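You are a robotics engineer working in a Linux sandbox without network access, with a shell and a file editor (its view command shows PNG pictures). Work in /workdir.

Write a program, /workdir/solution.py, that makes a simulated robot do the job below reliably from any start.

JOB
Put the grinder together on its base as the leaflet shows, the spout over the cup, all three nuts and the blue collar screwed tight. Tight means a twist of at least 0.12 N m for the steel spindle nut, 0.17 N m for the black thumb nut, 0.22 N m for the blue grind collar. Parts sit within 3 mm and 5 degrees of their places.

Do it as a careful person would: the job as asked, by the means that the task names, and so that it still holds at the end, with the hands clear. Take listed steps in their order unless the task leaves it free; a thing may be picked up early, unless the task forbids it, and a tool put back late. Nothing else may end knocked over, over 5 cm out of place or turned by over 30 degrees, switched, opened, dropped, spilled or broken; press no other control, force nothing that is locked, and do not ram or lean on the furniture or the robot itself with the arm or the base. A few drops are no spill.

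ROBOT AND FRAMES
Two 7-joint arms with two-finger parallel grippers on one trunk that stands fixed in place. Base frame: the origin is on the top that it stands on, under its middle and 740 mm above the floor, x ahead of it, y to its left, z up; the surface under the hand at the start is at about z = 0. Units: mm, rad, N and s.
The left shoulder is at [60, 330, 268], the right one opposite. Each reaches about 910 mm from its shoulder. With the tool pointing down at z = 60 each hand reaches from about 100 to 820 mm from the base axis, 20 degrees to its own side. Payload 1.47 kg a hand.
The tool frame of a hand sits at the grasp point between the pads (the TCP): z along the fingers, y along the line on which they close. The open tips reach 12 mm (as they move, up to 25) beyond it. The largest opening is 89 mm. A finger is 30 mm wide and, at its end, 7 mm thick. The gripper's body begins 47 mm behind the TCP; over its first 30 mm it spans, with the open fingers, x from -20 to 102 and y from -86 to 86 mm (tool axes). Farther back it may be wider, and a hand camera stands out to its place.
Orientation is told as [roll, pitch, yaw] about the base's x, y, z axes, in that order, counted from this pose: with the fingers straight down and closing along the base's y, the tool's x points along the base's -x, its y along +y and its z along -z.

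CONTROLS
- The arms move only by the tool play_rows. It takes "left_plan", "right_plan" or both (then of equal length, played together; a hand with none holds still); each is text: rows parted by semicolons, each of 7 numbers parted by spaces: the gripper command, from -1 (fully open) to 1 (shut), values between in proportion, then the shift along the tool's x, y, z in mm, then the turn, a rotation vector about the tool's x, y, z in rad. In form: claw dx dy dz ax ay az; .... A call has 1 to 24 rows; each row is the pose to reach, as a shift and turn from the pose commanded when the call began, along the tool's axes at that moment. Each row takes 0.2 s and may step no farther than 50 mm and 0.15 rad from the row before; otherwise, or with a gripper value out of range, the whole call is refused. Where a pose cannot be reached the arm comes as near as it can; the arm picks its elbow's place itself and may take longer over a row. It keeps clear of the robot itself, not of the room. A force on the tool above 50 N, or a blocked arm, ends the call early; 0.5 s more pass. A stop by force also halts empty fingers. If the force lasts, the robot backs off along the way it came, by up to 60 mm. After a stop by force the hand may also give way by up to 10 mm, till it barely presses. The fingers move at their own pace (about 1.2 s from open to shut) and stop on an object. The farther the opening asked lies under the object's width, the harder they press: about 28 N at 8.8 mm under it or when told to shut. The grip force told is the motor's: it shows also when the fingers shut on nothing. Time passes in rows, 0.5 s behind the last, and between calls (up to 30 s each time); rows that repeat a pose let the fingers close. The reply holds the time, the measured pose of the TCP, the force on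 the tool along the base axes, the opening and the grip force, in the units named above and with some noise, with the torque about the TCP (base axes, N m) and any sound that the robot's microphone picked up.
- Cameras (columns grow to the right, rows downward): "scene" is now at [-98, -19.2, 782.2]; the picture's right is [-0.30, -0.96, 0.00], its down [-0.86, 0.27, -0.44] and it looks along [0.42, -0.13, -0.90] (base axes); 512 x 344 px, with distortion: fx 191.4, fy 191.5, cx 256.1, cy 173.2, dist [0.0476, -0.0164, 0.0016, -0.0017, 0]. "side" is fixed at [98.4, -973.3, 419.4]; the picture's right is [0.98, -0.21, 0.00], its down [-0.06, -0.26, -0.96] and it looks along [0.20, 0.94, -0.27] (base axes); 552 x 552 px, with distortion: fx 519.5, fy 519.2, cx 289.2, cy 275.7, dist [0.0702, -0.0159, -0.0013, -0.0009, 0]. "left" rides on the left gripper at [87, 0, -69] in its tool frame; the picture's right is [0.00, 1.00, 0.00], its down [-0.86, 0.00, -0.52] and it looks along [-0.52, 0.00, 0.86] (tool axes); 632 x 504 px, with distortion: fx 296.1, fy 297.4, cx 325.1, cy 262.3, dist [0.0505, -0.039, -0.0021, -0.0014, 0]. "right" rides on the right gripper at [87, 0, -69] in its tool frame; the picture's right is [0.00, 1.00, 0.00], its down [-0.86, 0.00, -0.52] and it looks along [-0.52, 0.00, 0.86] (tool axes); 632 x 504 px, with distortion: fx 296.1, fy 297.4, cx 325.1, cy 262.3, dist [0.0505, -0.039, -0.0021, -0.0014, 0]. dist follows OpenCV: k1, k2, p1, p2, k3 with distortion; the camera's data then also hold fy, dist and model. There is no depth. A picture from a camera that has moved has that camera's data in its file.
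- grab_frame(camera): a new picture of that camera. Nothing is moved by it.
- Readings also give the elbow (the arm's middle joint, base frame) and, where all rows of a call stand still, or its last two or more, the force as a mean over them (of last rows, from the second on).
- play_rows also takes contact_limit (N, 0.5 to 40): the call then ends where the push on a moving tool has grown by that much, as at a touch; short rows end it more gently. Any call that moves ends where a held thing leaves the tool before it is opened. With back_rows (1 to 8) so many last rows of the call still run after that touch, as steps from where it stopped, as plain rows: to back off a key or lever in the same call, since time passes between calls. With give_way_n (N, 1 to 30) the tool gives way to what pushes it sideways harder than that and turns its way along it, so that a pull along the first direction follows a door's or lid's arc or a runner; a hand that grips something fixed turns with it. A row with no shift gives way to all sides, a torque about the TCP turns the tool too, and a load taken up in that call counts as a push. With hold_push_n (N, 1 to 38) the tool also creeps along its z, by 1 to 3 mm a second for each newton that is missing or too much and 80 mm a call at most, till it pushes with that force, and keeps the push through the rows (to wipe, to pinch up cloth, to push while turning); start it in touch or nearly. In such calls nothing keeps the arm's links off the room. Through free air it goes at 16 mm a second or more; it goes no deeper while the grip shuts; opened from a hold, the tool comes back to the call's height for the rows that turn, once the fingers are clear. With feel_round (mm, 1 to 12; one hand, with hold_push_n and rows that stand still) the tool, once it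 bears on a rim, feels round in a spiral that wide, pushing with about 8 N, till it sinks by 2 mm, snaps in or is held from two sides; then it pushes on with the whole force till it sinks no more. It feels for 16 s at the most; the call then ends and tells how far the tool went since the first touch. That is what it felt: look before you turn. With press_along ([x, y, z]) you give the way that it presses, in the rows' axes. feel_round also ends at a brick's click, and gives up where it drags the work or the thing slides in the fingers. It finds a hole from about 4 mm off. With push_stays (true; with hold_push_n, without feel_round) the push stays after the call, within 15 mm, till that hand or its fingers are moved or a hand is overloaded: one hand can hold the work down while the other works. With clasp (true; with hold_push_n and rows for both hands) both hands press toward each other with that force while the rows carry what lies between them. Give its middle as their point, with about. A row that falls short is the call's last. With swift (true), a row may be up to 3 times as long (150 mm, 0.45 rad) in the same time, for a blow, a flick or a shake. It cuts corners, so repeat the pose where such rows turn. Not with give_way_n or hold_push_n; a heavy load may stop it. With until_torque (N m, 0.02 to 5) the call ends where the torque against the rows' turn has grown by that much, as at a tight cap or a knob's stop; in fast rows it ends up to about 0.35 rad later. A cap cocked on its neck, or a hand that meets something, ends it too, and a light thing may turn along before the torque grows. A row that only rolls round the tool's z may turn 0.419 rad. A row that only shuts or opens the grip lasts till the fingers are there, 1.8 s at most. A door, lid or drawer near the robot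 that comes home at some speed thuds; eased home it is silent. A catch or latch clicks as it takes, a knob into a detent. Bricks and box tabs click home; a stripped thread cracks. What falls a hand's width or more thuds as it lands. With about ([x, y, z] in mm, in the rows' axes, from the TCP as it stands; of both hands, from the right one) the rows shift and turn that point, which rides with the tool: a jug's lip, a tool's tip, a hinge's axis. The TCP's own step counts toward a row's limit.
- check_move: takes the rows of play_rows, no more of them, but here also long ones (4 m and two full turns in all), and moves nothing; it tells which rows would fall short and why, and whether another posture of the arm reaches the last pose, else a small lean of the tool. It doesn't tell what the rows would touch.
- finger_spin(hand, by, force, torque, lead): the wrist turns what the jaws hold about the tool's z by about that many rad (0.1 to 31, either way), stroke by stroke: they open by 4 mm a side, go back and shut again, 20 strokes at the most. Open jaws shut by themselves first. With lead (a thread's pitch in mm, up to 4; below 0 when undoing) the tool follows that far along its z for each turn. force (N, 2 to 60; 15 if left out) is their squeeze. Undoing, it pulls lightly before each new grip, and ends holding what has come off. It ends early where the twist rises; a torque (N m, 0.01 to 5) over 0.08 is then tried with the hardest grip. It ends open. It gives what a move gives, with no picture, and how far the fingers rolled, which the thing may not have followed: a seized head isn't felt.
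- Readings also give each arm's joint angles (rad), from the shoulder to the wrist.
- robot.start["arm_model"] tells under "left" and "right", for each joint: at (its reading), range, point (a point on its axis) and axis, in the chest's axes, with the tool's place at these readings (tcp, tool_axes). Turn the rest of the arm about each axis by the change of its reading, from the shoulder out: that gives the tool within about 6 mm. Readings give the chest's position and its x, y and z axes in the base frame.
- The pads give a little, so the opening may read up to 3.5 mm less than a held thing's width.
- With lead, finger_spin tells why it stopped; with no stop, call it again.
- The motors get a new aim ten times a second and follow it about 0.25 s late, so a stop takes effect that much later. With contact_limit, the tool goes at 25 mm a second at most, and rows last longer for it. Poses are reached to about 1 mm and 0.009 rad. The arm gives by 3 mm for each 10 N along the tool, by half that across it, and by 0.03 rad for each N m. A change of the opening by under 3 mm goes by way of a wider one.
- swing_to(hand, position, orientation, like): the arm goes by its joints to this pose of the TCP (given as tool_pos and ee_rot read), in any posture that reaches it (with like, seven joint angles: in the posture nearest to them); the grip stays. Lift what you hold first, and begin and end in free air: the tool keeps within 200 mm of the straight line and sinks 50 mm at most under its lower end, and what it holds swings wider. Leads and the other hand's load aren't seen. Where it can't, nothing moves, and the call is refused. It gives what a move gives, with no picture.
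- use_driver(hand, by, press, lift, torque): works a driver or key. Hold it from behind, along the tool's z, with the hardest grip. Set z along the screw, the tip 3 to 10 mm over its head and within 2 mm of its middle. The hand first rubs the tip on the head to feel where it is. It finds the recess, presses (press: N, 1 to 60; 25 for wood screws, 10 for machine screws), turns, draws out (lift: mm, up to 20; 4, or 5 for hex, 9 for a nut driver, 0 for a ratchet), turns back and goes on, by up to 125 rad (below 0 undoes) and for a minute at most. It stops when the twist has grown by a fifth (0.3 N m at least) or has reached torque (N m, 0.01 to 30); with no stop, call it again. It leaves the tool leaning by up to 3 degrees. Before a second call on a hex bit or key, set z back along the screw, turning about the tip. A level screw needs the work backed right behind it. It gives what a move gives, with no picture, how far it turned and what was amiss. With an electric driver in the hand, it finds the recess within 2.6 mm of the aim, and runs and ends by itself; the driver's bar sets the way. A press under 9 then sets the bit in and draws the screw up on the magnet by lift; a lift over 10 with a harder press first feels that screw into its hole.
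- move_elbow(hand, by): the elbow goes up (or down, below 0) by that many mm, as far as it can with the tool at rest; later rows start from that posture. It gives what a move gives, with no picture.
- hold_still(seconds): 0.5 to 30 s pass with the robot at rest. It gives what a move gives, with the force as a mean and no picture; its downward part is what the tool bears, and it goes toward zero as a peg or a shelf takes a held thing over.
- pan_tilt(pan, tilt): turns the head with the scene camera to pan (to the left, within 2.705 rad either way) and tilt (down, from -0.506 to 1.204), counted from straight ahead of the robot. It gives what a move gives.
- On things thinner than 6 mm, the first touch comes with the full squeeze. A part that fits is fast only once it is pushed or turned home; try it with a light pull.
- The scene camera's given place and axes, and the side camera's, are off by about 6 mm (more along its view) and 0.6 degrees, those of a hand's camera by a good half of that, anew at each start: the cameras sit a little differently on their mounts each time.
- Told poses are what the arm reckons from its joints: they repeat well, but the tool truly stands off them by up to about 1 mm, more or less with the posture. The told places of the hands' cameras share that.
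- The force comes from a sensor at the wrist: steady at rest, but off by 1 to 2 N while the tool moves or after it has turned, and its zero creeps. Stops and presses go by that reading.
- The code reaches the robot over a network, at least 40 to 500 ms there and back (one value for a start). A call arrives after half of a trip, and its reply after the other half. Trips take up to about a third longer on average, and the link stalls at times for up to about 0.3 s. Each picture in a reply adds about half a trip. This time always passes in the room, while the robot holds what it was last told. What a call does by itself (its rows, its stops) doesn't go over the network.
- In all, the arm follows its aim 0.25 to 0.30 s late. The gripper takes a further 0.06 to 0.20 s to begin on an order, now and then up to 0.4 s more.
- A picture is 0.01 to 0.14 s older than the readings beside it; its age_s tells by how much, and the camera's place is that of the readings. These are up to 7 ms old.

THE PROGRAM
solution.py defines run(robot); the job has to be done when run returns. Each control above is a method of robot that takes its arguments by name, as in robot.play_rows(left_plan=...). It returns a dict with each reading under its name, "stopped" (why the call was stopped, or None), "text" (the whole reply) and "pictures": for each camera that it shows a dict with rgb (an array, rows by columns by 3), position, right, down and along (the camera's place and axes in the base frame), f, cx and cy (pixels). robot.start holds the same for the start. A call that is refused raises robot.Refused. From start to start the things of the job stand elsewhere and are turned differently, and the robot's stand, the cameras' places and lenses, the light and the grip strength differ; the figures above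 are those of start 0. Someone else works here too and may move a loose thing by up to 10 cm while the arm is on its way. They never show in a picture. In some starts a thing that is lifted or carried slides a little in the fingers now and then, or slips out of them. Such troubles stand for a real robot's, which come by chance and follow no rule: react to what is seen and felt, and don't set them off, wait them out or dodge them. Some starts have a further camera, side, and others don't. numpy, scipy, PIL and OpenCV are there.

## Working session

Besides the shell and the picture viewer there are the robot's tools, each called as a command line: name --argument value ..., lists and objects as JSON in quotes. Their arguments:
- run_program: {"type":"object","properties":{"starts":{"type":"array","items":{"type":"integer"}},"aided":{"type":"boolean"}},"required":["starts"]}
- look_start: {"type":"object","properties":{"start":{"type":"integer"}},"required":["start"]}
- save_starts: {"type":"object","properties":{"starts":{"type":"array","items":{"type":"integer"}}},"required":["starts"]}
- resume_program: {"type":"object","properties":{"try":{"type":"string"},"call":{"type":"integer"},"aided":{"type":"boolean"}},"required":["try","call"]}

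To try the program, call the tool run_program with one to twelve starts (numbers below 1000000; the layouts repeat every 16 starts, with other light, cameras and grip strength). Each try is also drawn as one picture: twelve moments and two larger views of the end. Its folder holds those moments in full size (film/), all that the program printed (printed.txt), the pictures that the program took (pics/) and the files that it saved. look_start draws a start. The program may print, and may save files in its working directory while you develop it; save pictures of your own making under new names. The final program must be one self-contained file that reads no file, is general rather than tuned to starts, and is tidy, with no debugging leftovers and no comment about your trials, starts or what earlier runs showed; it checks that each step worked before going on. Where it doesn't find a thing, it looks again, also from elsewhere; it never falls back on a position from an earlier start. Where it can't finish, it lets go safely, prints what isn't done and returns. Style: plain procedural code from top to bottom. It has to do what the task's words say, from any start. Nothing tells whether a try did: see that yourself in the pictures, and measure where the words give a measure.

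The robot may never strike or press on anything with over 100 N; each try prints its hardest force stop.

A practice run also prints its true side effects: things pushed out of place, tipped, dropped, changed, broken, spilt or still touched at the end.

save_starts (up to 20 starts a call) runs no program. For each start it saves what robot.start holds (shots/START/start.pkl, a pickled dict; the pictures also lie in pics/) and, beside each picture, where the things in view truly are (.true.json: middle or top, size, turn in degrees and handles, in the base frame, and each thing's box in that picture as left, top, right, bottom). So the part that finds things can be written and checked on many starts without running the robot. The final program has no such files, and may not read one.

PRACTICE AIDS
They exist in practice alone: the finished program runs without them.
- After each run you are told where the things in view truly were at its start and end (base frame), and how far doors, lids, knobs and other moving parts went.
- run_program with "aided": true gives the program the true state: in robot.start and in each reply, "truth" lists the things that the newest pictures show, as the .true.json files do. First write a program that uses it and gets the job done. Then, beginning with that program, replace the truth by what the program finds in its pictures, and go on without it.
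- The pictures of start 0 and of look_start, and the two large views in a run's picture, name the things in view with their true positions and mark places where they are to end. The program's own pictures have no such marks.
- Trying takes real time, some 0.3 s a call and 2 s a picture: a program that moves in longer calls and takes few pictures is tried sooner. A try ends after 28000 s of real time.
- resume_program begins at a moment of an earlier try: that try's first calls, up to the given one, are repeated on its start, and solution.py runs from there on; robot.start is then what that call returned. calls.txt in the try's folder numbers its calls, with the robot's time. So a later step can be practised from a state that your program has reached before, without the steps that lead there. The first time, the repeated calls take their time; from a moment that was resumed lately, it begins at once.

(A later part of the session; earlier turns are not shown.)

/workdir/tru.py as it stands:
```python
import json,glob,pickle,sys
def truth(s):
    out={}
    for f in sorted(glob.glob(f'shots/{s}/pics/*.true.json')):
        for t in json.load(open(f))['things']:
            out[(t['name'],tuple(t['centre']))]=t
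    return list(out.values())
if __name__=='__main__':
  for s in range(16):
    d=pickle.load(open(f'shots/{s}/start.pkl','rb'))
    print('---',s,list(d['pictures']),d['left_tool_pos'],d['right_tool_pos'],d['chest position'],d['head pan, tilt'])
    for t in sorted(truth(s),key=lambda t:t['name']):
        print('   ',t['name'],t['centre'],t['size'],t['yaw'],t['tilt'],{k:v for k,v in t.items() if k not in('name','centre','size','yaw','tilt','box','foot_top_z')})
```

```bash
cd /workdir; cat src/5_job.py src/9_dev.py
```

```text
# ---------------------------------------------------------------- looking

def picture(hand, tag=''):
    """A hand camera's picture, its place tied to the TCP's reading so that both share the arm's errors."""
    raw = command('grab_frame', camera=hand)['pictures'][hand]
    keep(tag, hand, raw)  # dev
    pic = develop(raw)
    pic['eye'] = reading(hand, 'tool_pos') - pic['axes'] @ TCP_IN_CAMERA
    return remount(pic, job['mount'][hand])


def look_stance(hand, xy, yaw, z):
    """A stance, at least this high, from which the camera looks steeply down on a place."""
    place = xy - LOOK_BACK * unit(yaw)
    place = SHOULDER[hand] + max(reach_to(hand, place), 205) * unit(bearing(hand, place))
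    stance = np.array([*place, z, yaw, 0])
    return at_height(stance, max(z, headroom(hand, stance)))


def find_base_roughly():
    pic = develop(job['robot'].start['pictures']['scene'])
    for pan, tilt in ((0, 1.1), (0.6, 1.0), (-0.6, 1.0), (0, 0.7), (None, None)):
        score, pose = sight_base(pic, np.array([375, 0]), 600)
        note('scene base', score, pose)  # dev
        if score > 0.45:
            return pose
        if pan is not None:
            command('pan_tilt', pan=pan, tilt=tilt)
            pic = develop(command('grab_frame', camera='scene')['pictures']['scene'])
    raise RuntimeError('the base was not found')


def fit_base(pic, spans=(4, 3, 2, 1.5, 1.5)):
    """Update the base's pose from a picture. Returns whether its outline showed there."""
    pose, quality = fit([pic], box_edges, job['base'], [3, 3, 0, 0, 0, 0.03], spans)
    note('  base', (pose - job['base'])[[0, 1, 5]] * (1, 1, 57.3), round(quality, 2))  # dev
    if quality > 0.5:
        job['base'] = pose
    return quality > 0.5


def find_base(hand):
    """Look for the base from high above the place where it was last seen."""
    for aside in (0, 1.2, -1.2):
        xy = job['base'][:2]
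        travel(hand, look_stance(hand, xy, bearing(hand, xy) + aside, HIGH))
        pic = picture(hand, 'findbase')
        score, pose = sight_base(pic, xy, 240)
        note('  sight base', score, pose)  # dev
        if score > 0.3:
            before = job['base']
            job['base'] = upright(pose, 0, before[5] + wrap(2 * (pose[5] - before[5])) / 2)
            if fit_base(pic, (8, 5, 3, 2, 2)) or score > 0.55:
                return
            job['base'] = before
    raise RuntimeError('the base is not to be seen')


def calibrate(hand):
    """Find how the camera sits on its mount from two pairs of opposite views of the bare base."""
    pics = []
    for quarter, (back, z) in enumerate(2 * [(LOOK_BACK, 215), (10, 185)]):
        yaw = bearing(hand, job['base']) + (quarter - 1.5) * np.pi / 2
        travel(hand, np.array([*job['base'][:2] - back * unit(yaw), z, yaw, 0]))
        pics.append(picture(hand, 'cal'))
    slack = [5, 5, 0, 0, 0, 0.05, 3, 3, 3, 0.01, 0.01, 0.01]
    rough = [fit(pics, box_edges, np.r_[job['base'], shift, np.zeros(3)], slack, (20, 14, 10, 7, 5, 3))[0]
             for shift in (np.zeros(3), *4 * np.eye(3), *-4 * np.eye(3))]
    numbers, quality = best(fit(pics, bare_base_edges, start, slack, (4, 3, 2, 1.5, 1.5)) for start in rough)
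    note('calibrated', hand, numbers * np.r_[1, 1, 1, 1, 1, 57.3, 1, 1, 1, 1e3, 1e3, 1e3], quality)  # dev
    if quality > 0.55:
        job['base'], job['mount'][hand] = numbers[:6], numbers[6:]
    return quality > 0.55


def take_stock(pic, centre, reach):
    """Add what a picture shows about a place to the sightings; older ones in plain view count for less."""
    fixed = np.concatenate([grinder_cylinders(), robot_cylinders()])

    def in_view(kind, pose):
        radius, z = RINGS[kind][0]
        ray = np.linspace(with_z(pose[:2], z), pic['eye'], 50)
        return (abs(pose[:2] - centre).max() < reach - radius and clearance(np.r_[ray, [pose[:3]]], fixed) > 0
                and in_frame(pic, project(pic, with_z(pose[:2] + radius * AROUND, z)), True).all())

    job['sightings'] = [(merit * (0.8 if in_view(kind, pose) else 1), kind, pose)
                        for merit, kind, pose in job['sightings']]
    fresh = [(merit * (0.7 if behind_base(pose[:3]) > 200 else 1), kind, pose)
             for merit, kind, pose in sight_parts(pic, dict.fromkeys(job['loose']), centre, reach)
             if merit > 0.6 * sure_merit(kind) and in_view(kind, pose) and behind_base(pose[:3]) < 320]
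    job['sightings'] += fresh
    return fresh


def sure_merit(kind):
    """A sighting this good is no chance likeness. The clear hopper never shows well."""
    return 0.24 if kind == 'hopper' else 0.4


def forget(xy, within):
    job['sightings'] = [(merit, kind, pose) for merit, kind, pose in job['sightings']
                        if np.linalg.norm(pose[:2] - xy) > within]


def look_round(hand, stance):
    job['opening'][hand] = OPEN
    travel(hand, stance)
    pic = picture(hand, 'survey')
    take_stock(pic, pic['eye'][:2] + 0.4 * pic['eye'][2] * pic['axes'][:2, 2], 440)


def views(hand, listed):
    """The listed survey views, drawn in or left out where they would come near the leaflet or the wall."""
    stances = []
    for inward, reach, tilt in listed:
        while reach > 250 and behind_base(high_stance(hand, inward, reach + CAMERA_OUT)[:3]) > 270:
            reach -= 20
        if clear_of_wall(hand, inward, reach):
            stances.append(high_stance(hand, inward, reach, tilt))
    return stances


def places_of(kind):
    return [pose for name, pose in loose_parts() if name == kind]


def whereabouts(kind, near):
    """Where a loose part is believed to be. Without a sighting of it, the table is searched."""
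    looks = [(hand, stance) for hand in sorted(SHOULDER, key=lambda hand: reach_to(hand, near))
             for stance in sorted(views(hand, SURVEY + MORE_VIEWS), key=lambda view: np.linalg.norm(view[:2] - near))]
    while not places_of(kind):
        if not looks:
            raise RuntimeError(f'the {kind} was not found')
        hand, stance = looks.pop(0)
        take_turn(hand)
        look_round(hand, stance)
    return min(places_of(kind), key=lambda pose: np.linalg.norm(pose[:2] - near))


# ---------------------------------------------------------------- picking up

def grip_stance(kind, pose, yaw, tilt):
    """The stance that puts the pads on a part. A tilted hand takes it near the fingertips' lower corner."""
    width, height = GRIP[kind]
    stance = np.array([*pose[:2], max(height, 2 + 6 * abs(np.sin(tilt))), yaw, tilt])
    stance[:3] -= tool_axes(stance) @ (-9 * np.sign(tilt), 0, tip_length(width))
    return stance


def close_look(hand, kind, pose, grip):
    """A look from over the part, higher where the arm cannot come in over it, to keep it clear of the fingers."""
    stance = look_stance(hand, pose[:2], bearing(hand, pose) if grip[4] else grip[3], height_of(kind) + 85)
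    aside = np.linalg.norm(stance[:2] + CAMERA_OUT * unit(stance[3]) - pose[:2]) + radius_of(kind)
    return at_height(stance, max(stance[2], height_of(kind) + 1.5 * aside - 60))


def choose_grip(hand, kind, pose):
    """The reachable grip with the most room round it. Near its own foot an arm has to tilt the hand."""
    around = obstacles(pose[:2])
    out = bearing(hand, pose)
    liked = pose[5] if kind == 'housing' else out + 0.5 * wrap(job['base'][5] - out)
    options = []
    for tilt in (0, -0.15, -0.3, -0.45, 0.3, 0.5, 0.7, 0.9):
        for roll in np.arange(-3, 3.01, 0.2):
            grip = grip_stance(kind, pose, out + roll, tilt)
            points = hand_points(grip, GRIP[kind][0] + 16)
            wrist_out = (grip[:2] - 280 * tool_axes(grip)[:2, 2] - SHOULDER[hand]) @ unit(out)
            if wrist_out > 212 and points[:, 2].min() > 0 and not near_wall(points):
                leaflet = (points[:, 2] - leaflet_height(points)).min()
                merit = min(clearance(points, around), 14) + 0.2 * np.clip(leaflet, -50, 30)
                merit -= sum(8 + 20 * (abs(wrap(failed[3] - grip[3])) < 0.5) for failed in job['failed grips']
                             if failed[4] == tilt and np.linalg.norm((failed - grip)[:2]) < 40)
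                options.append((merit - 2 * abs(wrap(out + roll - liked)) - 12 * abs(tilt) - 8 * (tilt != 0), grip))
    options.sort(key=lambda option: -option[0])
    for _ in range(12):
        if options:
            grip = options[0][1]
            above = at_height(grip, headroom(hand, grip))
            if in_reach(hand, route(hand, close_look(hand, kind, pose, grip)) + [above, grip]):
                note('  grip', kind, hand, 'r', round(reach_to(hand, pose)), 'roll', round(wrap(grip[3] - out), 1), 'tilt', grip[4], 'room', round(clearance(hand_points(grip, GRIP[kind][0] + 16), around)))  # dev
                return grip
            options = [(merit, other) for merit, other in options
                       if other[4] != grip[4] or abs(other[3] - grip[3]) > 0.5]
    return None


def approach(kind):
    """Bring a hand over a loose part and see it from close by. Returns the hand, the part's pose and a grip."""
    near = job['base'][:2]
    for _ in range(10):
        expected = whereabouts(kind, near)
        near = expected[:2]
        for hand in sorted(SHOULDER, key=lambda hand: reach_to(hand, expected)):
            take_turn(hand)
            job['opening'][hand] = GRIP[kind][0] + 16
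            grip = choose_grip(hand, kind, expected)
            if grip is not None:
                break
        else:
            raise RuntimeError(f'the {kind} is out of reach')
        travel(hand, close_look(hand, kind, expected, grip))
        forget(near, 20)
        fresh = take_stock(picture(hand, 'close ' + kind), near, 150)
        note('  close', [(round(m, 2), k, (p[:2] - near).round(1).tolist()) for m, k, p in sorted(fresh, key=lambda s: -s[0]) if np.linalg.norm(p[:2] - near) < 30 or k == kind][:4])  # dev
        seen = [pose for merit, name, pose in fresh if name == kind and merit > 0.7 * sure_merit(kind)
                and any(pose is place for place in places_of(kind))]
        if not seen:
            look_round(hand, look_stance(hand, near - 40 * unit(bearing(hand, near)), bearing(hand, near), HIGH))
            continue
        pose = min(seen, key=lambda place: np.linalg.norm(place[:2] - near))
        grip = grip_stance(kind, pose, *grip[3:])
        room = clearance(hand_points(grip, GRIP[kind][0] + 16), obstacles(pose[:2]))
        if np.linalg.norm(pose[:2] - near) < 8 and (room > 3 or job['crowded'] == kind):
            return hand, pose, grip
        near, job['crowded'] = pose[:2], kind
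    raise RuntimeError(f'the {kind} could not be made out')


def load_pose():
    """Where the part in the fingers is, by the arm's readings."""
    load = job['load']
    position, axes = tool_now(load['hand'])
    foot = position + axes @ load['foot']
    return upright(foot, foot[2], stance_now(load['hand'])[3] + load['turned'])


def load_stance(xy, z, yaw, tilt=0.0):
    """The stance that puts the foot of the part in the fingers at this place."""
    stance = np.array([*xy, z, yaw, tilt])
    stance[:3] -= tool_axes(stance) @ job['load']['foot']
    return stance


def pattern(pic, pixels):
    """The fine run of the edges at each set of pixels, as unit vectors that can be compared."""
    field = edge_field(pic['image'], pic['grain'])
    values = sample(dict(image=field - cv2.GaussianBlur(field, (0, 0), 5)), pixels).reshape(len(pixels), -1)
    return values / np.linalg.norm(values, axis=1, keepdims=True)


def follow_slide(pic):
    """Measure how far the held part has slid since it was gripped. Returns whether it is still held well."""
    load = job['load']
    likeness = pattern(pic, load['pixels']) @ load['pattern']
    slide = SLIDES[likeness.argmax()]
    note('  slid', slide, round(likeness.max(), 2), 'next', round(likeness[abs(SLIDES - slide) > 2].max(), 2), reading(load['hand'], 'finger_gap'))  # dev
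    if likeness.max() < 0.22:
        return False
    load['foot'] = load['gripped'] + slide * load['down']
    return height_of(load['kind']) - GRIP[load['kind']][1] - slide > 2.5


def holding(hand, kind):
    return -8 < reading(hand, 'finger_gap') - GRIP[kind][0] < 5


def grasp(hand, kind, pose, grip):
    """Come down on a part and shut the fingers. Returns whether it is in them."""
    width, height = GRIP[kind]
    travel(hand, at_height(grip, grip[2] + height_of(kind) - height + 10))
    for _ in range(2):
        if stance_now(hand)[2] > grip[2] + 2:
            lower(hand, grip)
    slack = [2, 2, 0, 0, 0, 0.05 * (kind == 'housing')]
    seen, quality = fit_part([picture(hand, 'low ' + kind)], kind, pose, slack, (6, 4, 2, 2))
    position, axes = tool_now(hand)
    foot = (pose[:3] - position) @ axes
    note('  low', foot, 'dz', round(position[2] - grip[2], 1), 'shift', (seen - pose)[:3] @ axes, round(quality, 2))  # dev
    if position[2] > grip[2] + 2 or quality < 0.6 * sure_merit(kind) or np.linalg.norm((seen - pose)[:2]) > 4:
        return False
    set_fingers(hand, 0)
    if not holding(hand, kind):
        set_fingers(hand, width + 16)
        return False
    pic = picture(hand, 'shut ' + kind)
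    position, axes = tool_now(hand)
    foot = (pose[:3] - position) @ axes * (1, 0, 1)
    seen, quality = fit_part([pic], kind, upright(position + axes @ foot, 0, pose[5]), slack, (4, 3, 2, 1.5))
    note('  shut', reading(hand, 'finger_gap'), foot, 'shift', (seen[:3] - position) @ axes - foot, round((seen[5] - pose[5]) * 57.3, 1), round(quality, 2))  # dev
    pixels = project(pic, to_world(seen, skin(kind, to_local(seen, pic['eye']))) - SLIDES[:, None, None] * (0, 0, 1))
    job['load'] = dict(hand=hand, kind=kind, tilt=grip[4], foot=foot, gripped=foot, turned=seen[5] - stance_now(hand)[3],
                       down=-axes[2], pixels=np.float32(pixels), pattern=pattern(pic, pixels[SLIDES == 0])[0])
    forget(pose[:2], radius_of(kind) + 10)
    job['loose'].remove(kind)
    return True


def let_go(hand, kind):
    set_fingers(hand, GRIP[kind][0] + (5 if kind == 'guard' else 12))
    job['load'] = None


def set_down():
    """Stand the part in the fingers on a free piece of the table where it is easily taken again."""
    hand, kind = job['load']['hand'], job['load']['kind']
    now, around = stance_now(hand), obstacles(np.array([np.inf, np.inf]))
    rim = with_z((80 if kind == 'housing' else radius_of(kind) + 15) * AROUND[::3], 0)
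    options = []
    for spot in to_world(job['base'], with_z(grid((-50, 0), 400, 25), 0)).reshape(-1, 3):
        reaches = [reach_to(arm, spot) for arm in SHOULDER]
        if -230 < behind_base(spot) < 130 and 240 < min(reaches) and reach_to(hand, spot) < 520 and spot[0] > 100:
            roll = wrap(now[3] - bearing(hand, now)) if job['load']['tilt'] else 0
            stance = load_stance(spot[:2], 0, bearing(hand, spot) + roll, job['load']['tilt'])
            points = np.concatenate([hand_points(stance, GRIP[kind][0] + 12), spot + rim, [spot]])
            room = min(clearance(points, around), (points[:, 2] - leaflet_height(points)).min())
            options.append((min(room, 18) - 0.03 * np.linalg.norm(spot[:2] - now[:2]), stance))
    options.sort(key=lambda option: -option[0])
    stance = next((stance for _, stance in options[:12] if in_reach(hand, route(hand, stance))), options[0][1])
    travel(hand, at_height(stance, stance[2] + 20))
    for _ in range(2):
        if stance_now(hand)[2] > stance[2] + 2:
            lower(hand, at_height(stance, stance[2] - 1))
    note('  set down', load_pose(), reading(hand, 'finger_gap'))  # dev
    give_up_load()


def give_up_load():
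    """Open the fingers and count the part as loose again, about where it was held."""
    hand, kind, pose = job['load']['hand'], job['load']['kind'], load_pose()
    let_go(hand, kind)
    job['loose'].append(kind)
    job['sightings'].append((1.0, kind, upright(pose, 0, pose[5])))


def pick_up(kind):
    for _ in range(6):
        hand, pose, grip = approach(kind)
        if not grasp(hand, kind, pose, grip):
            job['failed grips'].append(grip)
        elif grip[4]:
            set_down()
        else:
            return hand
    raise RuntimeError(f'the {kind} could not be picked up')


# ---------------------------------------------------------------- fitting on

def seat_xy(seat):
    return to_world(job['base'], (*seat, 0))[:2]


def work_yaw(kind):
    """The camera points to the back of the base, but away from the box where the cup goes in."""
    return job['base'][5] + np.pi * (kind == 'cup')


def look_at_base(hand, kind, seat, tag):
    """A picture from above a seat in which the base has been measured, or None if the load was lost on the way."""
    for _ in range(3):
        travel(hand, look_stance(hand, seat_xy(seat), work_yaw(kind), 215))
        if job['load'] and not holding(hand, kind):
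            return None
        pic = picture(hand, tag + kind)
        if fit_base(pic):
            return pic
        find_base(hand)
    raise RuntimeError('the base cannot be measured')


def fitted_offset(pic, kind, seat, z):
    """How far a picture shows a fitted part from its seat, and how clearly."""
    expected = upright(seat_xy(seat), z, job['base'][5])
    pose, quality = fit_part([pic], kind, expected, [1.5, 1.5, 0, 0, 0, 0.03 * (kind == 'housing')], (4, 3, 2, 1.5))
    return pose[:2] - expected[:2], quality


def insert(hand, xy, yaw, entry, rest):
    """Lower the held part onto its seat, feeling for the way in if it catches. Returns whether it rests there."""
    kind = job['load']['kind']
    travel(hand, load_stance(xy, entry + 6, yaw))
    if not (holding(hand, kind) and follow_slide(picture(hand, 'above ' + kind))):
        return False
    for _ in range(3):
        if np.linalg.norm(load_pose()[:2] - xy) > 0.3:
            follow(hand, [load_stance(xy, entry + 3, yaw)])
    note('  above', load_pose()[:2] - xy, wrap(stance_now(hand)[3] - yaw) * 57.3)  # dev
    for attempt in range(4):
        if attempt == 2:
            stay(hand, hold_push_n=8, feel_round=4)
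            xy = load_pose()[:2]
        else:
            lower(hand, load_stance(xy, rest - 1.5, yaw), 4 + attempt)
        note('  insert', attempt, load_pose()[:3] - (*xy, rest), reading(hand, 'force'))  # dev
        if load_pose()[2] > rest + 2 and holding(hand, kind):
            follow_slide(picture(hand, 'caught ' + kind))
        if load_pose()[2] < rest + 2 or not holding(hand, kind):
            return holding(hand, kind)
    return False


def twist_borne(hand, kind, enough):
    """Turn a nut on in small steps with the hardest grip. Returns the highest twist felt, stopping at enough."""
    zero, twist = reading(hand, 'torque')[2], 0.0
    set_fingers(hand, 0)
    felt = []  # dev
    for _ in range(18):
        play(hand, 2 * [(0, 0, 0, 0, 0, 0.9 / GRIP[kind][0])])
        twist = max(twist, reading(hand, 'torque')[2] - zero)
        felt.append(round(reading(hand, 'torque')[2] - zero, 2))  # dev
        if twist >= enough:
            break
    set_fingers(hand, GRIP[kind][0] + 10)
    note('  twist', felt, 'zero', zero, reading(hand, 'torque')[2])  # dev
    return twist


def screw_home(hand, kind):
    pitch, home, wanted = THREAD[kind]
    start, rolled = load_pose(), 0.0
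    needed = 2 * np.pi * (start[2] - home) / pitch
    for _ in range(8):
        reply = command('finger_spin', hand=hand, by=float(np.clip(needed + 8 - rolled, 6, 31)), force=20,
                        torque=1.4 * wanted, lead=pitch)
        rolled += abs(reply.get('fingers rolled', 0))
        job['opening'][hand] = GRIP[kind][0] + 10
        note('  spin', reply.get('fingers rolled'), reply.get('strokes'), 'foot', load_pose()[:3] - start[:3], 'left', needed - rolled, stance_now(hand)[4], reading(hand, 'joint angles'))  # dev
        roll = -INWARD[hand] * reading(hand, 'joint angles')[6]
        follow(hand, [load_stance(start[:2], np.interp(rolled, (0, needed), (start[2], home)),
                                  stance_now(hand)[3] + max(-1.8 - roll, 0))])
        if reply['stopped']:
            twist = twist_borne(hand, kind, 1.2 * wanted)
            if twist >= 1.2 * wanted:
                print(f'the {kind} bears a twist of {twist:.2f} N m')
                return
        if rolled > needed + 25:
            break
    raise RuntimeError(f'the {kind} does not come tight')


def bring_to_seat(kind, seat, entry, rest, host):
    """Fetch a part and lower it onto its seat. Returns the hand that still holds it there."""
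    for _ in range(6):
        hand = job['load']['hand'] if job['load'] else pick_up(kind)
        pic = look_at_base(hand, kind, (0, 0), 'over ')
        if pic is None:
            note('  LOST on the way', load_pose())  # dev
            give_up_load()
            continue
        if not follow_slide(pic):
            note('  SLID')  # dev
            set_down()
            continue
        xy = seat_xy(seat)
        if host:
            offset, quality = fitted_offset(pic, *next(part for part in job['fitted'] if part[0] == host))
            note('  host', offset, round(quality, 2))  # dev
            xy = xy + 0.8 * offset * (quality > 0.6 * sure_merit(host))
        yaw = job['base'][5] - job['load']['turned'] if kind == 'housing' else work_yaw(kind)
        if insert(hand, xy, yaw, entry, rest):
            return hand
    raise RuntimeError(f'the {kind} does not go onto its seat')


def fit_on(kind, seat, entry, rest, host):
    note('STEP', kind)  # dev
    hand = bring_to_seat(kind, seat, entry, rest, host)
    try:
        if kind in THREAD:
            screw_home(hand, kind)
            rest = THREAD[kind][1]
    finally:
        let_go(hand, kind)
        job['fitted'].append((kind, seat, rest))
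    offset, quality = fitted_offset(look_at_base(hand, kind, seat, 'placed '), kind, seat, rest)
    note('  placed', offset, round(quality, 2))  # dev
    if np.linalg.norm(offset) > 3 or quality < 0.5 * sure_merit(kind):
        note('  NOT SEEN ON SEAT')  # dev
        return  # dev
        raise RuntimeError(f'the {kind} is not seen on its seat')


# ---------------------------------------------------------------- the job

def get_ready():
    """Find the base, calibrate both hand cameras on it and survey the table."""
    job['base'] = find_base_roughly()
    if not swing('left', parking('left')):
        park('left')
    swing('right', high_stance('right', bearing('right', job['base']), 320))
    for hand in ('right', 'left'):
        take_turn(hand)
        for _ in range(3):
            find_base(hand)
            if calibrate(hand):
                break
        else:
            raise RuntimeError(f'the {hand} camera cannot be calibrated')
        for stance in views(hand, SURVEY):
            look_round(hand, stance)
    note('stock', [(kind, pose[:2].round().tolist(), round(next(m for m, k, p in job['sightings'] if p is pose), 2)) for kind, pose in loose_parts()])  # dev


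def withdraw():
    if job['load']:
        set_down()
    for hand in sorted(SHOULDER, key=lambda hand: np.linalg.norm(stance_now(hand)[:2] - job['base'][:2])):
        park(hand)


def run(robot):
    job.update(robot=robot, readings=robot.start, base=None, load=None, crowded=None, fitted=[], sightings=[],
               loose=[step[0] for step in STEPS], opening=dict.fromkeys(SHOULDER, OPEN),
               mount={hand: np.zeros(6) for hand in SHOULDER})
    job['failed grips'] = []
    done = 0
    try:
        get_ready()
        for step in STEPS[:LAST]:
            fit_on(*step)
            done += 1
        print('the grinder is put together')
    except (RuntimeError, robot.Refused) as trouble:
        print(f'stopped: {trouble}; not done:', ', '.join(step[0] for step in STEPS[done:]))
    try:
        if job['base'] is not None:
            withdraw()
    except (RuntimeError, robot.Refused) as trouble:
        print('the hands could not be withdrawn:', trouble)


import pickle, time
np.set_printoptions(precision=2, suppress=True, linewidth=250, legacy='1.25')
T0 = time.time()


def note(*words):
    print(f"[{job['readings']['clock']:.0f}]", *words, file=open("notes.txt", "a"), flush=True)


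def keep(tag, hand, raw):
    job['shots'] = job.get('shots', 0) + 1
    state = {k: v for k, v in job.items() if k not in ('robot', 'readings', 'sightings')}
    if state['load']: state['load'] = {k: v for k, v in state['load'].items() if k not in ('pixels', 'pattern')}
    state['readings'] = {k: v for k, v in job['readings'].items() if k not in ('pictures', 'arm_model')}
    pickle.dump((tag, hand, dict(raw), state), open(f"s{job['shots']:03d}_{tag.replace(' ', '_')}.pkl", 'wb'))
```

View /workdir/start0/pics/000_side.png

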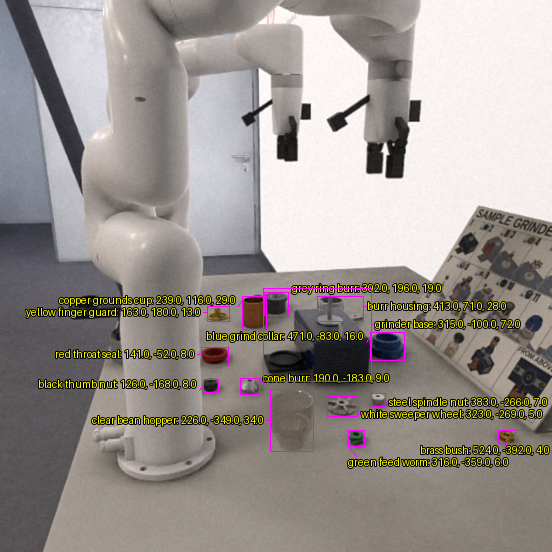

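```bash
cd /workdir; cat dr.py; cat mock.py; ls runs | tail -30; cat runs/017_start19/printed.txt | cut -c1-220 | head -90
```

```text
# dev env for looking at pictures dumped by a run
from dv import *
import dv
G=dv.__dict__
for f in('4_room','5_job'): exec(open(f'/workdir/src/{f}.py').read(),G)
def note(*w): print(*w)
G['note']=note
globals().update({k:v for k,v in G.items() if not k.startswith('__')})
def shot(path):
    tag,hand,raw,state=pickle.load(open(path,'rb')); job.clear(); job.update(state); job['sightings']=[]
    pic=develop(raw); pic['eye']=reading(hand,'tool_pos')-pic['axes']@TCP_IN_CAMERA
    return hand,remount(pic,job['mount'][hand])
def shots(run,pat='*'): return sorted(glob.glob(f'/workdir/runs/{run}/s[0-9]*_{pat}.pkl'))
def save(ims,cols,name='a'):
    h=max(i.shape[0] for i in ims); w=max(i.shape[1] for i in ims); rows=-(-len(ims)//cols)
    out=np.zeros((rows*h,cols*w,3),'uint8')
    for k,i in enumerate(ims): out[k//cols*h:k//cols*h+i.shape[0],k%cols*w:k%cols*w+i.shape[1]]=i
    cv2.imwrite(f'/workdir/v/{name}.png',out)
import sys,os,pickle,time,numpy as np
from tru import truth
src=open('solution.py').read()
def trial(s,verbose):
    g={}; exec(src,g); globals().update({k:g[k] for k in('unit','upright','wrap','turn','Rotation','GRIP','tip_length')})
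    import dv,t_lay
    d=pickle.load(open(f'shots/{s}/start.pkl','rb')); x,y,a=t_lay.BASE[s%16]; base=upright((x,y),0,np.radians(a))
    parts=[[dv.KIND[t['name']],dv.tpose(t)] for t in truth(s) if t['name'] in dv.KIND]
    class R:
        Refused=type('Refused',(Exception,),{}); start=d
        def __init__(S): S.st={k:v for k,v in d.items() if k!='pictures'}; S.st['text']=''; S.held=None; S.pics=0
        def pose(S,h): return np.array(S.st[h+'_tool_pos'],float),Rotation.from_euler('xyz',S.st[h+'_ee_rot']).as_matrix()*(-1,1,-1)
        def put(S,h,p,A,j7=None):
            o=g['stance_now'](h); S.st[h+'_tool_pos']=p; S.st[h+'_ee_rot']=Rotation.from_matrix(A*(-1,1,-1)).as_euler('xyz'); g['job']['readings']=S.st; n=g['stance_now'](h)
            q=list(S.st[h+'_joint angles']); q[6]=j7 if j7 is not None else q[6]-g['INWARD'][h]*wrap(n[3]-g['bearing'](h,n)-o[3]+g['bearing'](h,o)); S.st[h+'_joint angles']=q
            if abs(q[6])>3.2: print('   J7',q[6])
            if g['near_wall'](g['hand_points'](n,60)): print('   WALL',n)
        def play_rows(S,**k):
            h='left' if 'left_plan' in k else 'right'; rows=np.array([[float(v) for v in r.split()] for r in k[h+'_plan'].split(';')]); p,A=S.pose(h); assert len(rows)<=24
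            st=np.diff(np.r_[np.zeros((1,7)),rows],axis=0); assert np.linalg.norm(st[:,1:4],axis=1).max()<50
            last=np.eye(3)
            for r in rows:
                assert Rotation.from_matrix(last.T@turn(r[4:])).magnitude()<(.15 if rows[:,1:6].any() else .419); last=turn(r[4:]); S.put(h,p+A@r[1:4],A@last)
            gap=(1-rows[-1,0])*44.4; p,A=S.pose(h); S.st['clock']+=.2*len(rows)+.7; S.st['stopped']='torque' if 'until_torque' in k else None
            if gap<1 and not S.held:
                c=min(parts,key=lambda c:np.linalg.norm(c[1][:3]-p)); S.held=(c,(c[1][:3]-p)@A,h,c[1][5]-g['stance_now'](h)[3])
            if S.held and S.held[2]==h:
                S.held[0][1]=upright(p+A@S.held[1],(p+A@S.held[1])[2],S.held[3]+g['stance_now'](h)[3])
                if gap>1: S.held=None
                else: gap=GRIP[S.held[0][0]][0]
            S.st[h+'_finger_gap']=gap; S.st[h+'_torque']=[0,0,.3*(gap>1 and rows[-1,0]==1)]; return dict(S.st)
        def hold_still(S,**k): return dict(S.st)
        def finger_spin(S,**k): S.held=None; return dict(S.st,stopped='x')
        def check_move(S,**k): return dict(text='ok')
        def swing_to(S,hand,position,orientation,like):
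            S.put(hand,np.array(position),Rotation.from_euler('xyz',orientation).as_matrix()*(-1,1,-1),like[6]); S.st[hand+'_joint angles']=like; S.st['clock']+=3; return dict(S.st)
        def grab_frame(S,camera):
            p,A=S.pose(camera); S.pics+=1
            return dict(text='',pictures={camera:dict(d['pictures'][camera],position=p+A@[87,0,-69],right=A[:,1],down=A@[-.856,0,-.517],along=A@[-.517,0,.856])})
    real=g['sight_base']; g['sight_base']=lambda pic,c,r: real(pic,c,r) if r==600 else (1,base)
    g['fit']=lambda pics,m,start,*a:(np.r_[base,start[6:]] if m in(g['box_edges'],g['bare_base_edges']) else start,.8)
    g['sight_parts']=lambda pic,kinds,c,r:[(.7,k,p*[1,1,0,1,1,1]) for k,p in parts if k in kinds and p[2]<5]
    g['pattern']=lambda pic,px:np.ones((len(px),1))*(1-abs(g['SLIDES'][:len(px),None])*(len(px)>1)*.01); g['keep']=lambda*a:0; log=[]; g['note']=lambda*w:(log.append(w),verbose and print(f"[{g['job']['readings']['clock']:.0f}]",*w)); r=R(); t=time.time(); g['run'](r)
    print(s,'clock',round(r.st['clock']),'pics',r.pics,'cpu',round(time.time()-t,1),'base',[(w[1].round(2),((w[2]-base)*[1,1,1,1,1,57.3])[[0,1,5]].round()) for w in log if w[0]=='scene base'],'stock',[len(w[1]) for w in log if w[0]=='stock'])
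    print('    ',[(w[1],w[4],w[6],w[8],w[10]) for w in log if w[0]=='  grip' and (w[8] or w[10]<12)])
for s in sys.argv[2:]: trial(int(s),int(sys.argv[1]))
010_start8
012_start14
012_start2
012_start3
012_start4
013_start0
013_start1
013_start2
013_start5
014_start0
014_start1
014_start2
014_start3
014_start5
014_start6
015_start2
016_start2
017_start16
017_start17
017_start18
017_start19
017_start20
017_start22
017_start23
017_start24
017_start26
017_start28
017_start30
017_start31
018_start14
[0] scene base 0.6359921 [351.   204.     0.     0.     0.    -0.02]
[10]   sight base 0.7594623 [354.   201.     0.     0.     0.    -0.02]
[10]   base [-0.64 -1.07  0.86] 0.88
[27] calibrated right [349.94 199.73   0.     0.     0.     0.08  -4.06   1.24   2.22  -0.02   4.49  -6.34] 0.7047851106241263
[54]   sight base 0.7535321 [352.94 202.73   0.     0.     0.     0.  ]
[54]   base [-1.69  0.08  0.06] 0.79
[70] calibrated left [349.64 200.64   0.     0.     0.     0.2    2.23  -0.13   2.08   1.11   5.59  -1.18] 0.7584127500893282
[94] stock [('seal', [182.0, 315.0], 0.93), ('cone', [418.0, 334.0], 0.77), ('housing', [471.0, 454.0], 0.74), ('guard', [250.0, 418.0], 0.74), ('lid', [208.0, 14.0], 0.73), ('ring', [133.0, 166.0], 0.73), ('bush', [70.0
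[94] STEP cup
[94]   grip cup left r 278 roll -0.6 tilt 0.0 room 102
[99]   close [(0.82, 'cup', [1.0, -0.0]), (0.37, 'hopper', [4.0, 1.2])]
[103]   low [-0.04  0.28 60.7 ] dz 0.4 shift [-0.32  0.1  -0.  ] 0.77
[106]   shut 51.7 [-0.16  0.   60.8 ] shift [-0.37 -0.07  0.  ] 0.0 0.75
[114]   base [-0.75  0.08  0.22] 0.76
[114]   slid -0.25 0.6 next 0.15 51.7
[117]   slid 0.0 0.55 next 0.11 51.7
[117]   above [0.15 0.08] -0.13730889573227992
[119]   stop play_rows stopped in row 4 (left hand): the force on the tool changed by as much as was asked; the commanded pose now lies on the row's line, as far along as th
[119]   insert 0 [ 0.99 -0.02 -0.2 ] [0.  0.  0.5]
[123]   base [-0.94 -0.   -0.  ] 0.84
[123]   placed [ 1.05 -0.01] 0.82
[123] STEP bush
[123]   grip bush left r 105 roll 0.0 tilt -0.45 room 9
[127]   close [(0.76, 'bush', [0.6, 0.4])]
[133]   low [10.1  -0.15 29.53] dz -0.0 shift [-1.08 -1.11  0.52] 0.63
[140]   straighten [ 1.05 -0.52  0.56  3.1   0.33  0.98 -0.24] [ 1.43 -0.89  0.04  2.91  0.02  1.57 -0.04]
[140]   grip bush left r 105 roll 2.4 tilt 0.7 room 12
[142]   close [(0.74, 'bush', [-1.9, 1.7])]
[151]   low [-12.55  -0.24  29.55] dz -0.1 shift [0.73 0.23 0.61] 0.6
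[153]   shut 19.1 [-12.61  -0.    29.62] shift [ 0.19 -0.33  0.16] 0.0 0.59
[159]   stop play_rows stopped in row 5 (left hand): the force on the tool changed by as much as was asked; the commanded pose now lies on the row's line, as far along as th
[159]   set down [249.14  99.21   0.28   0.     0.     0.66] 19.1
[164]   straighten [ 0.72  0.37  0.38  2.28 -0.43  1.22  3.02] [ 0.96  0.06  0.16  2.21 -0.28  1.53  2.82]
[164]   check [249.14  99.21  26.99  -1.88   0.  ] left hand would fall short: row 14, 15, 16, 17 (row 14: the arm would meet the robot's body; short by 1.0 mm and 1.449 rad; another posture of the arm reaches the last p
[164]   grip bush left r 298 roll 0.6 tilt 0.0 room 11
[168]   close [(0.58, 'bush', [-0.2, 1.7]), (0.2, 'hopper', [-1.2, 6.3])]
[173]   low [ 0.47  0.53 26.  ] dz -1.0 shift [-0.99 -0.06  0.  ] 0.43
[175]   shut 19.9 [ 0.59  0.   26.  ] shift [-0.3  -0.21 -0.  ] 0.0 0.47
[178]   base [ 1.24 -0.52 -0.18] 0.92
[178]   slid -0.25 0.6 next 0.2 19.9
[179]   slid 0.0 0.68 next 0.11 19.9
[179]   above [0.13 0.11] 0.25136185717309173
[184]   stop play_rows stopped in row 13 (left hand): the force on the tool changed by as much as was asked; the commanded pose now lies on the row's line, as far along as t
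[184]   insert 0 [ 0.58 -0.29 -0.4 ] [0.1 0.3 0.4]
[187]   base [ 0.19  0.26 -0.06] 0.93
[187]   placed [-0.13 -0.53] 0.67
[187] STEP sweeper
[193]   straighten [ 0.5  -1.09 -0.63  2.32 -0.56  1.79  0.74] [-0.68 -0.74 -0.01  2.37 -0.01  1.52  0.01]
[193]   grip sweeper right r 216 roll -0.2 tilt 0.0 room 51
[196]   close [(0.73, 'sweeper', [0.9, 0.7]), (0.46, 'cone', [4.1, 2.1]), (0.44, 'spindle nut', [3.5, 1.8]), (0.41, 'spindle nut', [12.9, -15.5])]
[201]   low [-0.65 -0.51 24.7 ] dz -0.5 shift [ 0.67 -0.4  -0.  ] 0.16
[201]   grip sweeper right r 217 roll -0.8 tilt 0.0 room 48
[203]   close [(0.73, 'sweeper', [41.2, 45.6])]
[207]   straighten [ 0.33 -0.93  0.41  3.09  0.4   0.96  0.74] [ 0.63 -0.98  0.01  2.99  0.01  1.13  1.02]
[207]   grip sweeper right r 274 roll -0.4 tilt 0.0 room 14
[209]   close [(0.74, 'sweeper', [0.1, -0.3]), (0.51, 'spindle nut', [1.3, -0.7]), (0.43, 'cone', [1.7, 0.1]), (0.4, 'spindle nut', [-6.5, -18.0])]
[214]   low [-0.37  0.8  25.1 ] dz -0.1 shift [ 0.09 -0.03  0.  ] 0.6
[216]   shut 45.6 [-0.37  0.   24.8 ] shift [ 0.91  0.09 -0.  ] 0.0 0.63
[220]   base [ 0.42 -0.53  0.  ] 0.91
[220]   slid 0.0 0.47 next 0.15 45.6
[222]   slid 0.0 0.49 next 0.16 45.6
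[225]   above [-0.12 -0.25] -0.09895266905393302
[226]   stop play_rows stopped in row 5 (right hand): the force on the tool changed by as much as was asked; the commanded pose now lies on the row's line, as far along as t
[226]   insert 0 [-0.25 -0.15 36.9 ] [-0.2 -0.5 -0.2]
[226]   slid 0.0 0.46 next 0.15 45.6
[229]   insert 1 [-0.07 -0.18 -0.2 ] [-2.5 -0.6  2.9]
[233]   base [ 0.01  0.32 -0.02] 0.93
[233]   placed [ 0.81 -0.21] 0.62
[233] STEP cone
[244]   straighten [ 0.12 -0.91 -0.48  2.35 -0.38  1.64  0.48] [-0.69 -0.76 -0.01  2.37 -0.01  1.52  0.01]
[244]   grip cone left r 358 roll 0.2 tilt 0.0 room 14
[247]   close [(0.7, 'cone', [-0.3, 0.8]), (0.62, 'spindle nut', [-1.7, 0.8]), (0.3, 'spindle nut', [11.3, 4.6]), (0.28, 'hopper', [1.3, -0.6])]
[251]   low [-0.01 -0.01 26.3 ] dz -0.3 shift [-0.36  0.01  0.  ] 0.49
[253]   shut 31.3 [ 0.11 -0.   26.1 ] shift [-0.19 -0.19  0.  ] 0.0 0.52
[257]   base [-0.3   0.25  0.19] 0.87
[257]   slid 0.0 0.58 next 0.09 31.3
[258]   slid 0.0 0.56 next 0.07 31.3
[260]   above [-0.25  0.05] 0.13413725961825476
[263]   stop play_rows stopped in row 9 (left hand): the force on the tool changed by as much as was asked; the commanded pose now lies on the row's line, as far along as th
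[263]   insert 0 [ 0.15 -0.25 -0.1 ] [0.3 0.  0.1]
[266]   base [-0.21  0.16 -0.14] 0.91
[266]   placed [ 0.2  -0.23] 0.53
[266] STEP worm
[269]   grip worm right r 304 roll -0.4 tilt 0.0 room 75
[273]   close [(0.76, 'worm', [0.9, 0.7]), (0.22, 'hopper', [1.6, 2.1])]
[277]   low [ 0.12  0.2  27.7 ] dz 0.2 shift [ 0.17 -0.22  0.  ] 0.51
[279]   shut 20.8 [-0.13  0.   27.8 ] shift [0.13 0.02 0.  ] 0.0 0.51
[283]   base [ 0.49 -0.72 -0.01] 0.92
[283]   slid -0.25 0.55 next 0.1 20.8
[285]   slid -0.25 0.52 next 0.06 20.8
```

```bash
cd /workdir; for s in 18 20 22 30; do echo "== $s"; tail -n 14 runs/017_start$s/printed.txt | cut -c1-330; done
```

```text
== 18
[137]   close [(0.51, 'bush', [-2.0, -1.0]), (0.18, 'hopper', [-2.9, -1.3])]
[142]   low [-0.7 -0.2 27.4] dz 0.4 shift [ 0.82  0.27 -0.  ] 0.62
[144]   shut 19.2 [-0.64 -0.   27.4 ] shift [ 0.62  0.36 -0.  ] 0.0 0.5
[146]   travel miss right [349.28 218.55 215.    -0.79   0.  ] [-225.58  -71.45 -105.1     1.37    0.  ] [ 0.58  0.31  0.9   2.15 -0.34  0.82  1.1 ]
[146]   base [0. 0. 0.] 0.0
[147]   travel miss right [358.39 130.23 330.     1.     0.  ] [-233.09   17.07 -219.1    -0.42    0.  ] [ 0.57  0.31  0.9   2.15 -0.34  0.82  1.1 ]
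[147]   sight base 0.00388236 [149.4  148.06   0.     0.     0.     2.76]
[148]   travel miss right [422.74 131.83 330.     2.2    0.  ] [-297.44   15.47 -219.2    -1.62    0.  ] [ 0.57  0.31  0.9   2.15 -0.34  0.82  1.1 ]
[148]   sight base 0.002765973 [149.4  145.06   0.     0.     0.     2.76]
[150]   travel miss right [333.59 189.63 330.    -0.2    0.  ] [-208.29  -42.43 -219.2     0.78    0.  ] [ 0.57  0.31  0.9   2.15 -0.34  0.82  1.1 ]
[150]   sight base 0.0028883603 [149.4  151.06   0.     0.     0.     2.76]
stopped: the base is not to be seen; not done: bush, sweeper, cone, worm, spindle nut, housing, thumb nut, thumb nut, ring, collar, seal, hopper, guard, lid
[156]   stop play_rows stopped in row 5 (right hand): the force on the tool changed by as much as was asked; the commanded pose now lies on the row's line, as far along as t
[156]   set down [123.56  91.56  -0.1    0.     0.     0.77] 19.2
== 20
[144]   straighten [ 0.6  -1.16 -0.65  2.31 -0.61  1.85  0.81] [-0.7  -0.74  0.    2.37  0.    1.52  0.  ]
[144]   check [ 126.32 -196.83   26.99   -0.25    0.  ] left hand would fall short: row 11, 12, 13, 14 (row 11: the arm would meet the other arm; short by 46.0 mm and 0.0 rad; no clear posture reaches the last pose from here; it does with the tool turned b
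[144]   check [ 126.32 -196.83   26.99    0.35    0.  ] left hand would fall short: row 12, 13, 14, 15 (row 12: the arm would meet the other arm; short by 61.0 mm and 0.035 rad; no clear posture reaches the last pose from here; it does with the tool turned
[144]   check [ 126.32 -196.83   26.99   -2.65    0.  ] left hand would fall short: row 12, 13 (row 12: the arm would meet the other arm; short by 38.0 mm and 0.0 rad; no clear posture reaches the last pose from here; it does with the tool turned by [-0.22
[144]   check [ 126.32 -196.83   26.99   -1.45    0.  ] left hand would fall short: row 11, 12 (row 11: the arm would meet the other arm; short by 43.0 mm and 0.0 rad; no clear posture reaches the last pose from here; it does with the tool turned by [-0.26
[144]   check [ 126.32 -196.83   26.99    0.95    0.  ] left hand would fall short: row 12, 13, 14, 15 (row 12: the arm would meet the other arm; short by 45.0 mm and 0.052 rad; no clear posture reaches the last pose from here; it does with the tool turned
[144]   check [ 126.32 -196.83   26.99   -0.85    0.  ] left hand would fall short: row 11, 12, 13 (row 11: the arm would meet the other arm; short by 12.0 mm and 0.017 rad; no clear posture reaches the last pose from here; it does with the tool turned by 
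[144]   check [ 126.32 -196.83   26.99   -3.25    0.  ] left hand would fall short: row 14, 15, 16 (row 14: the arm would meet the other arm; short by 4.0 mm and 0.873 rad; no clear posture reaches the last pose from here; it does with the tool turned by [
[144]   check [ 126.32 -196.83   26.99    1.55    0.  ] left hand would fall short: row 12, 13, 14, 15 (row 12: the arm would meet the other arm; short by 46.0 mm and 0.087 rad; no clear posture reaches the last pose from here; it does with the tool turned
[144]   check [ 126.32 -196.83   26.99   -3.85    0.  ] left hand would fall short: row 14, 15, 16, 17, 18 (row 14: the arm would meet the robot's body; short by 4.0 mm and 0.419 rad; no clear posture reaches the last pose from here; it does with the tool 
[144]   check [ 126.32 -196.83   26.99   -4.45    0.  ] left hand would fall short: row 14, 15, 16, 17, 18, 19, 20 (row 14: the arm would meet the robot's body; short by 1.0 mm and 0.227 rad; no clear posture reaches the last pose from here; it does with t
[144]   check [ 121.32 -195.57   28.95   -0.25   -0.15] left hand would fall short: row 11, 12 (row 11: the arm would meet the other arm; short by 44.0 mm and 0.96 rad; no clear posture reaches the last pose from here; it does with the tool turned by [-0.2
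[144]   check [ 122.9  -192.96   28.95   -0.85   -0.15] left hand would fall short: row 11, 12 (row 11: the arm would meet the other arm; short by 43.0 mm and 0.506 rad; no clear posture reaches the last pose from here; it does with the tool turned by [-0.
stopped: the bush is out of reach; not done: bush, sweeper, cone, worm, spindle nut, housing, thumb nut, thumb nut, ring, collar, seal, hopper, guard, lid
== 22
[329]   straighten [ 0.43 -1.06 -0.61  2.33 -0.53  1.76  0.69] [-0.68 -0.75 -0.01  2.37 -0.01  1.52  0.  ]
[329]   check [ 156.44 -291.92   27.48    0.18    0.  ] left hand would fall short: row 14, 15, 16, 17 (row 14: the arm would meet the other arm; short by 98.0 mm and 0.035 rad; no clear posture reaches the last pose from here; it does with the tool turned
[329]   check [ 156.44 -291.92   27.48   -0.42    0.  ] left hand would fall short: row 13, 14, 15, 16 (row 13: the arm would meet the other arm; short by 70.0 mm and 0.07 rad; no clear posture reaches the last pose from here)
[329]   check [ 156.44 -291.92   27.48    0.78    0.  ] left hand would fall short: row 14, 15, 16, 17 (row 14: the arm would meet the other arm; short by 35.0 mm and 0.0 rad; no clear posture reaches the last pose from here; it does with the tool turned b
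[329]   check [ 156.44 -291.92   27.48   -1.82    0.  ] left hand would fall short: row 18, 19, 20 (row 18: the arm would meet the other arm; short by 37.0 mm and 0.07 rad; no clear posture reaches the last pose from here)
[329]   check [ 156.44 -291.92   27.48   -3.62    0.  ] left hand would fall short: row 11, 12, 13, 14, 15, 16 (row 11: joint 7 at its end (1 is at the shoulder); short by 11.0 mm and 0.733 rad; no clear posture reaches the last pose from here)
[329]   check [ 151.36 -292.86   28.94    0.18   -0.15] left hand would fall short: row 18, 19, 20 (row 18: the arm would meet the other arm; short by 63.0 mm and 0.105 rad; no clear posture reaches the last pose from here; it does with the tool turned by 
[329]   check [ 155.24 -292.14   30.3     0.18   -0.3 ] left hand would fall short: row 18, 19, 20 (row 18: the arm would meet the other arm; short by 63.0 mm and 0.105 rad; another posture of the arm reaches the last pose)
[329]   check [ 159.15 -291.42   31.02    0.18   -0.45] left hand would fall short: row 18, 19, 20 (row 18: the arm would meet the other arm; short by 63.0 mm and 0.105 rad; another posture of the arm reaches the last pose)
[329]   check [ 156.44 -291.92   27.48    1.38    0.  ] left hand would fall short: row 15, 16, 17 (row 15: the arm would meet the robot's body; short by 67.0 mm and 0.035 rad; no clear posture reaches the last pose from here)
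[329]   check [ 152.78 -295.57   28.94    0.78   -0.15] left hand would fall short: row 18, 19, 20 (row 18: the arm would meet the other arm; short by 63.0 mm and 0.105 rad; no clear posture reaches the last pose from here; it does with the tool turned by 
[329]   check [ 155.58 -292.78   30.3     0.78   -0.3 ] left hand would fall short: row 18, 19, 20 (row 18: the arm would meet the other arm; short by 63.0 mm and 0.105 rad; no clear posture reaches the last pose from here; it does with the tool turned by 
[329]   check [ 158.33 -293.93   31.02   -0.82   -0.45] left hand would fall short: row 18, 19, 20 (row 18: the arm would meet the other arm; short by 63.0 mm and 0.105 rad; no clear posture reaches the last pose from here)
stopped: the worm is out of reach; not done: worm, spindle nut, housing, thumb nut, thumb nut, ring, collar, seal, hopper, guard, lid
== 30
[239]   check [  55.61 -411.1    30.78   -4.64    0.7 ] right hand would fall short: row 4, 5 (row 4: the arm would meet the robot's body; short by 23.0 mm and 0.349 rad; no clear posture reaches the last pose from here; it does with the tool turned by [0.
[244]   check [  54.93 -404.67   31.03   -1.58   -0.45] left hand would fall short: row 14, 15, 16, 17, 18 (row 14: the arm would meet the other arm; short by 56.0 mm and 0.087 rad; no clear posture reaches the last pose from here)
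[244]   check [  54.72 -400.71   30.31   -1.38   -0.3 ] left hand would fall short: row 14, 15, 16, 17, 18 (row 14: the arm would meet the other arm; short by 56.0 mm and 0.087 rad; no clear posture reaches the last pose from here)
[244]   check [  55.43 -400.79   30.31   -1.98   -0.3 ] left hand would fall short: row 14, 15, 16, 17, 18 (row 14: the arm would meet the other arm; short by 56.0 mm and 0.087 rad; no clear posture reaches the last pose from here)
[244]   check [  52.88 -415.73   29.28    1.42    0.9 ] left hand would fall short: row 14, 15, 16, 17, 18 (row 14: the arm would meet the other arm; short by 56.0 mm and 0.087 rad; no clear posture reaches the last pose from here)
[244]   check [  52.97 -397.13   28.95   -1.18   -0.15] left hand would fall short: row 14, 15, 16, 17, 18 (row 14: the arm would meet the other arm; short by 56.0 mm and 0.087 rad; no clear posture reaches the last pose from here)
[244]   check [  54.95 -401.9    26.99   -1.38    0.  ] left hand would fall short: row 14, 15, 16, 17, 18 (row 14: the arm would meet the other arm; short by 73.0 mm and 0.105 rad; no clear posture reaches the last pose from here)
[244]   check [  56.01 -396.85   28.95   -1.78   -0.15] left hand would fall short: row 14, 15, 16, 17, 18 (row 14: the arm would meet the other arm; short by 56.0 mm and 0.087 rad; no clear posture reaches the last pose from here)
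[244]   check [  56.5  -404.2    31.03   -0.98   -0.45] left hand would fall short: row 14, 15, 16, 17, 18 (row 14: the arm would meet the other arm; short by 56.0 mm and 0.087 rad; no clear posture reaches the last pose from here)
[244]   check [  54.95 -401.9    26.99   -0.78    0.  ] left hand would fall short: row 15, 16, 17, 18, 19 (row 15: the arm would meet the other arm; short by 99.0 mm and 0.105 rad; no clear posture reaches the last pose from here)
[244]   check [  54.09 -401.05   30.31   -0.78   -0.3 ] left hand would fall short: row 14, 15, 16, 17, 18 (row 14: the arm would meet the other arm; short by 56.0 mm and 0.087 rad; no clear posture reaches the last pose from here)
[244]   check [  56.83 -415.76   29.28   -4.58    0.9 ] left hand would fall short: row 14, 15, 16, 17, 18 (row 14: the arm would meet the other arm; short by 56.0 mm and 0.087 rad; no clear posture reaches the last pose from here)
[244]   check [  54.95 -401.9    26.99   -1.98    0.  ] left hand would fall short: row 14, 15, 16, 17, 18 (row 14: the arm would meet the other arm; short by 55.0 mm and 0.087 rad; no clear posture reaches the last pose from here)
stopped: the bush is out of reach; not done: bush, sweeper, cone, worm, spindle nut, housing, thumb nut, thumb nut, ring, collar, seal, hopper, guard, lid
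```

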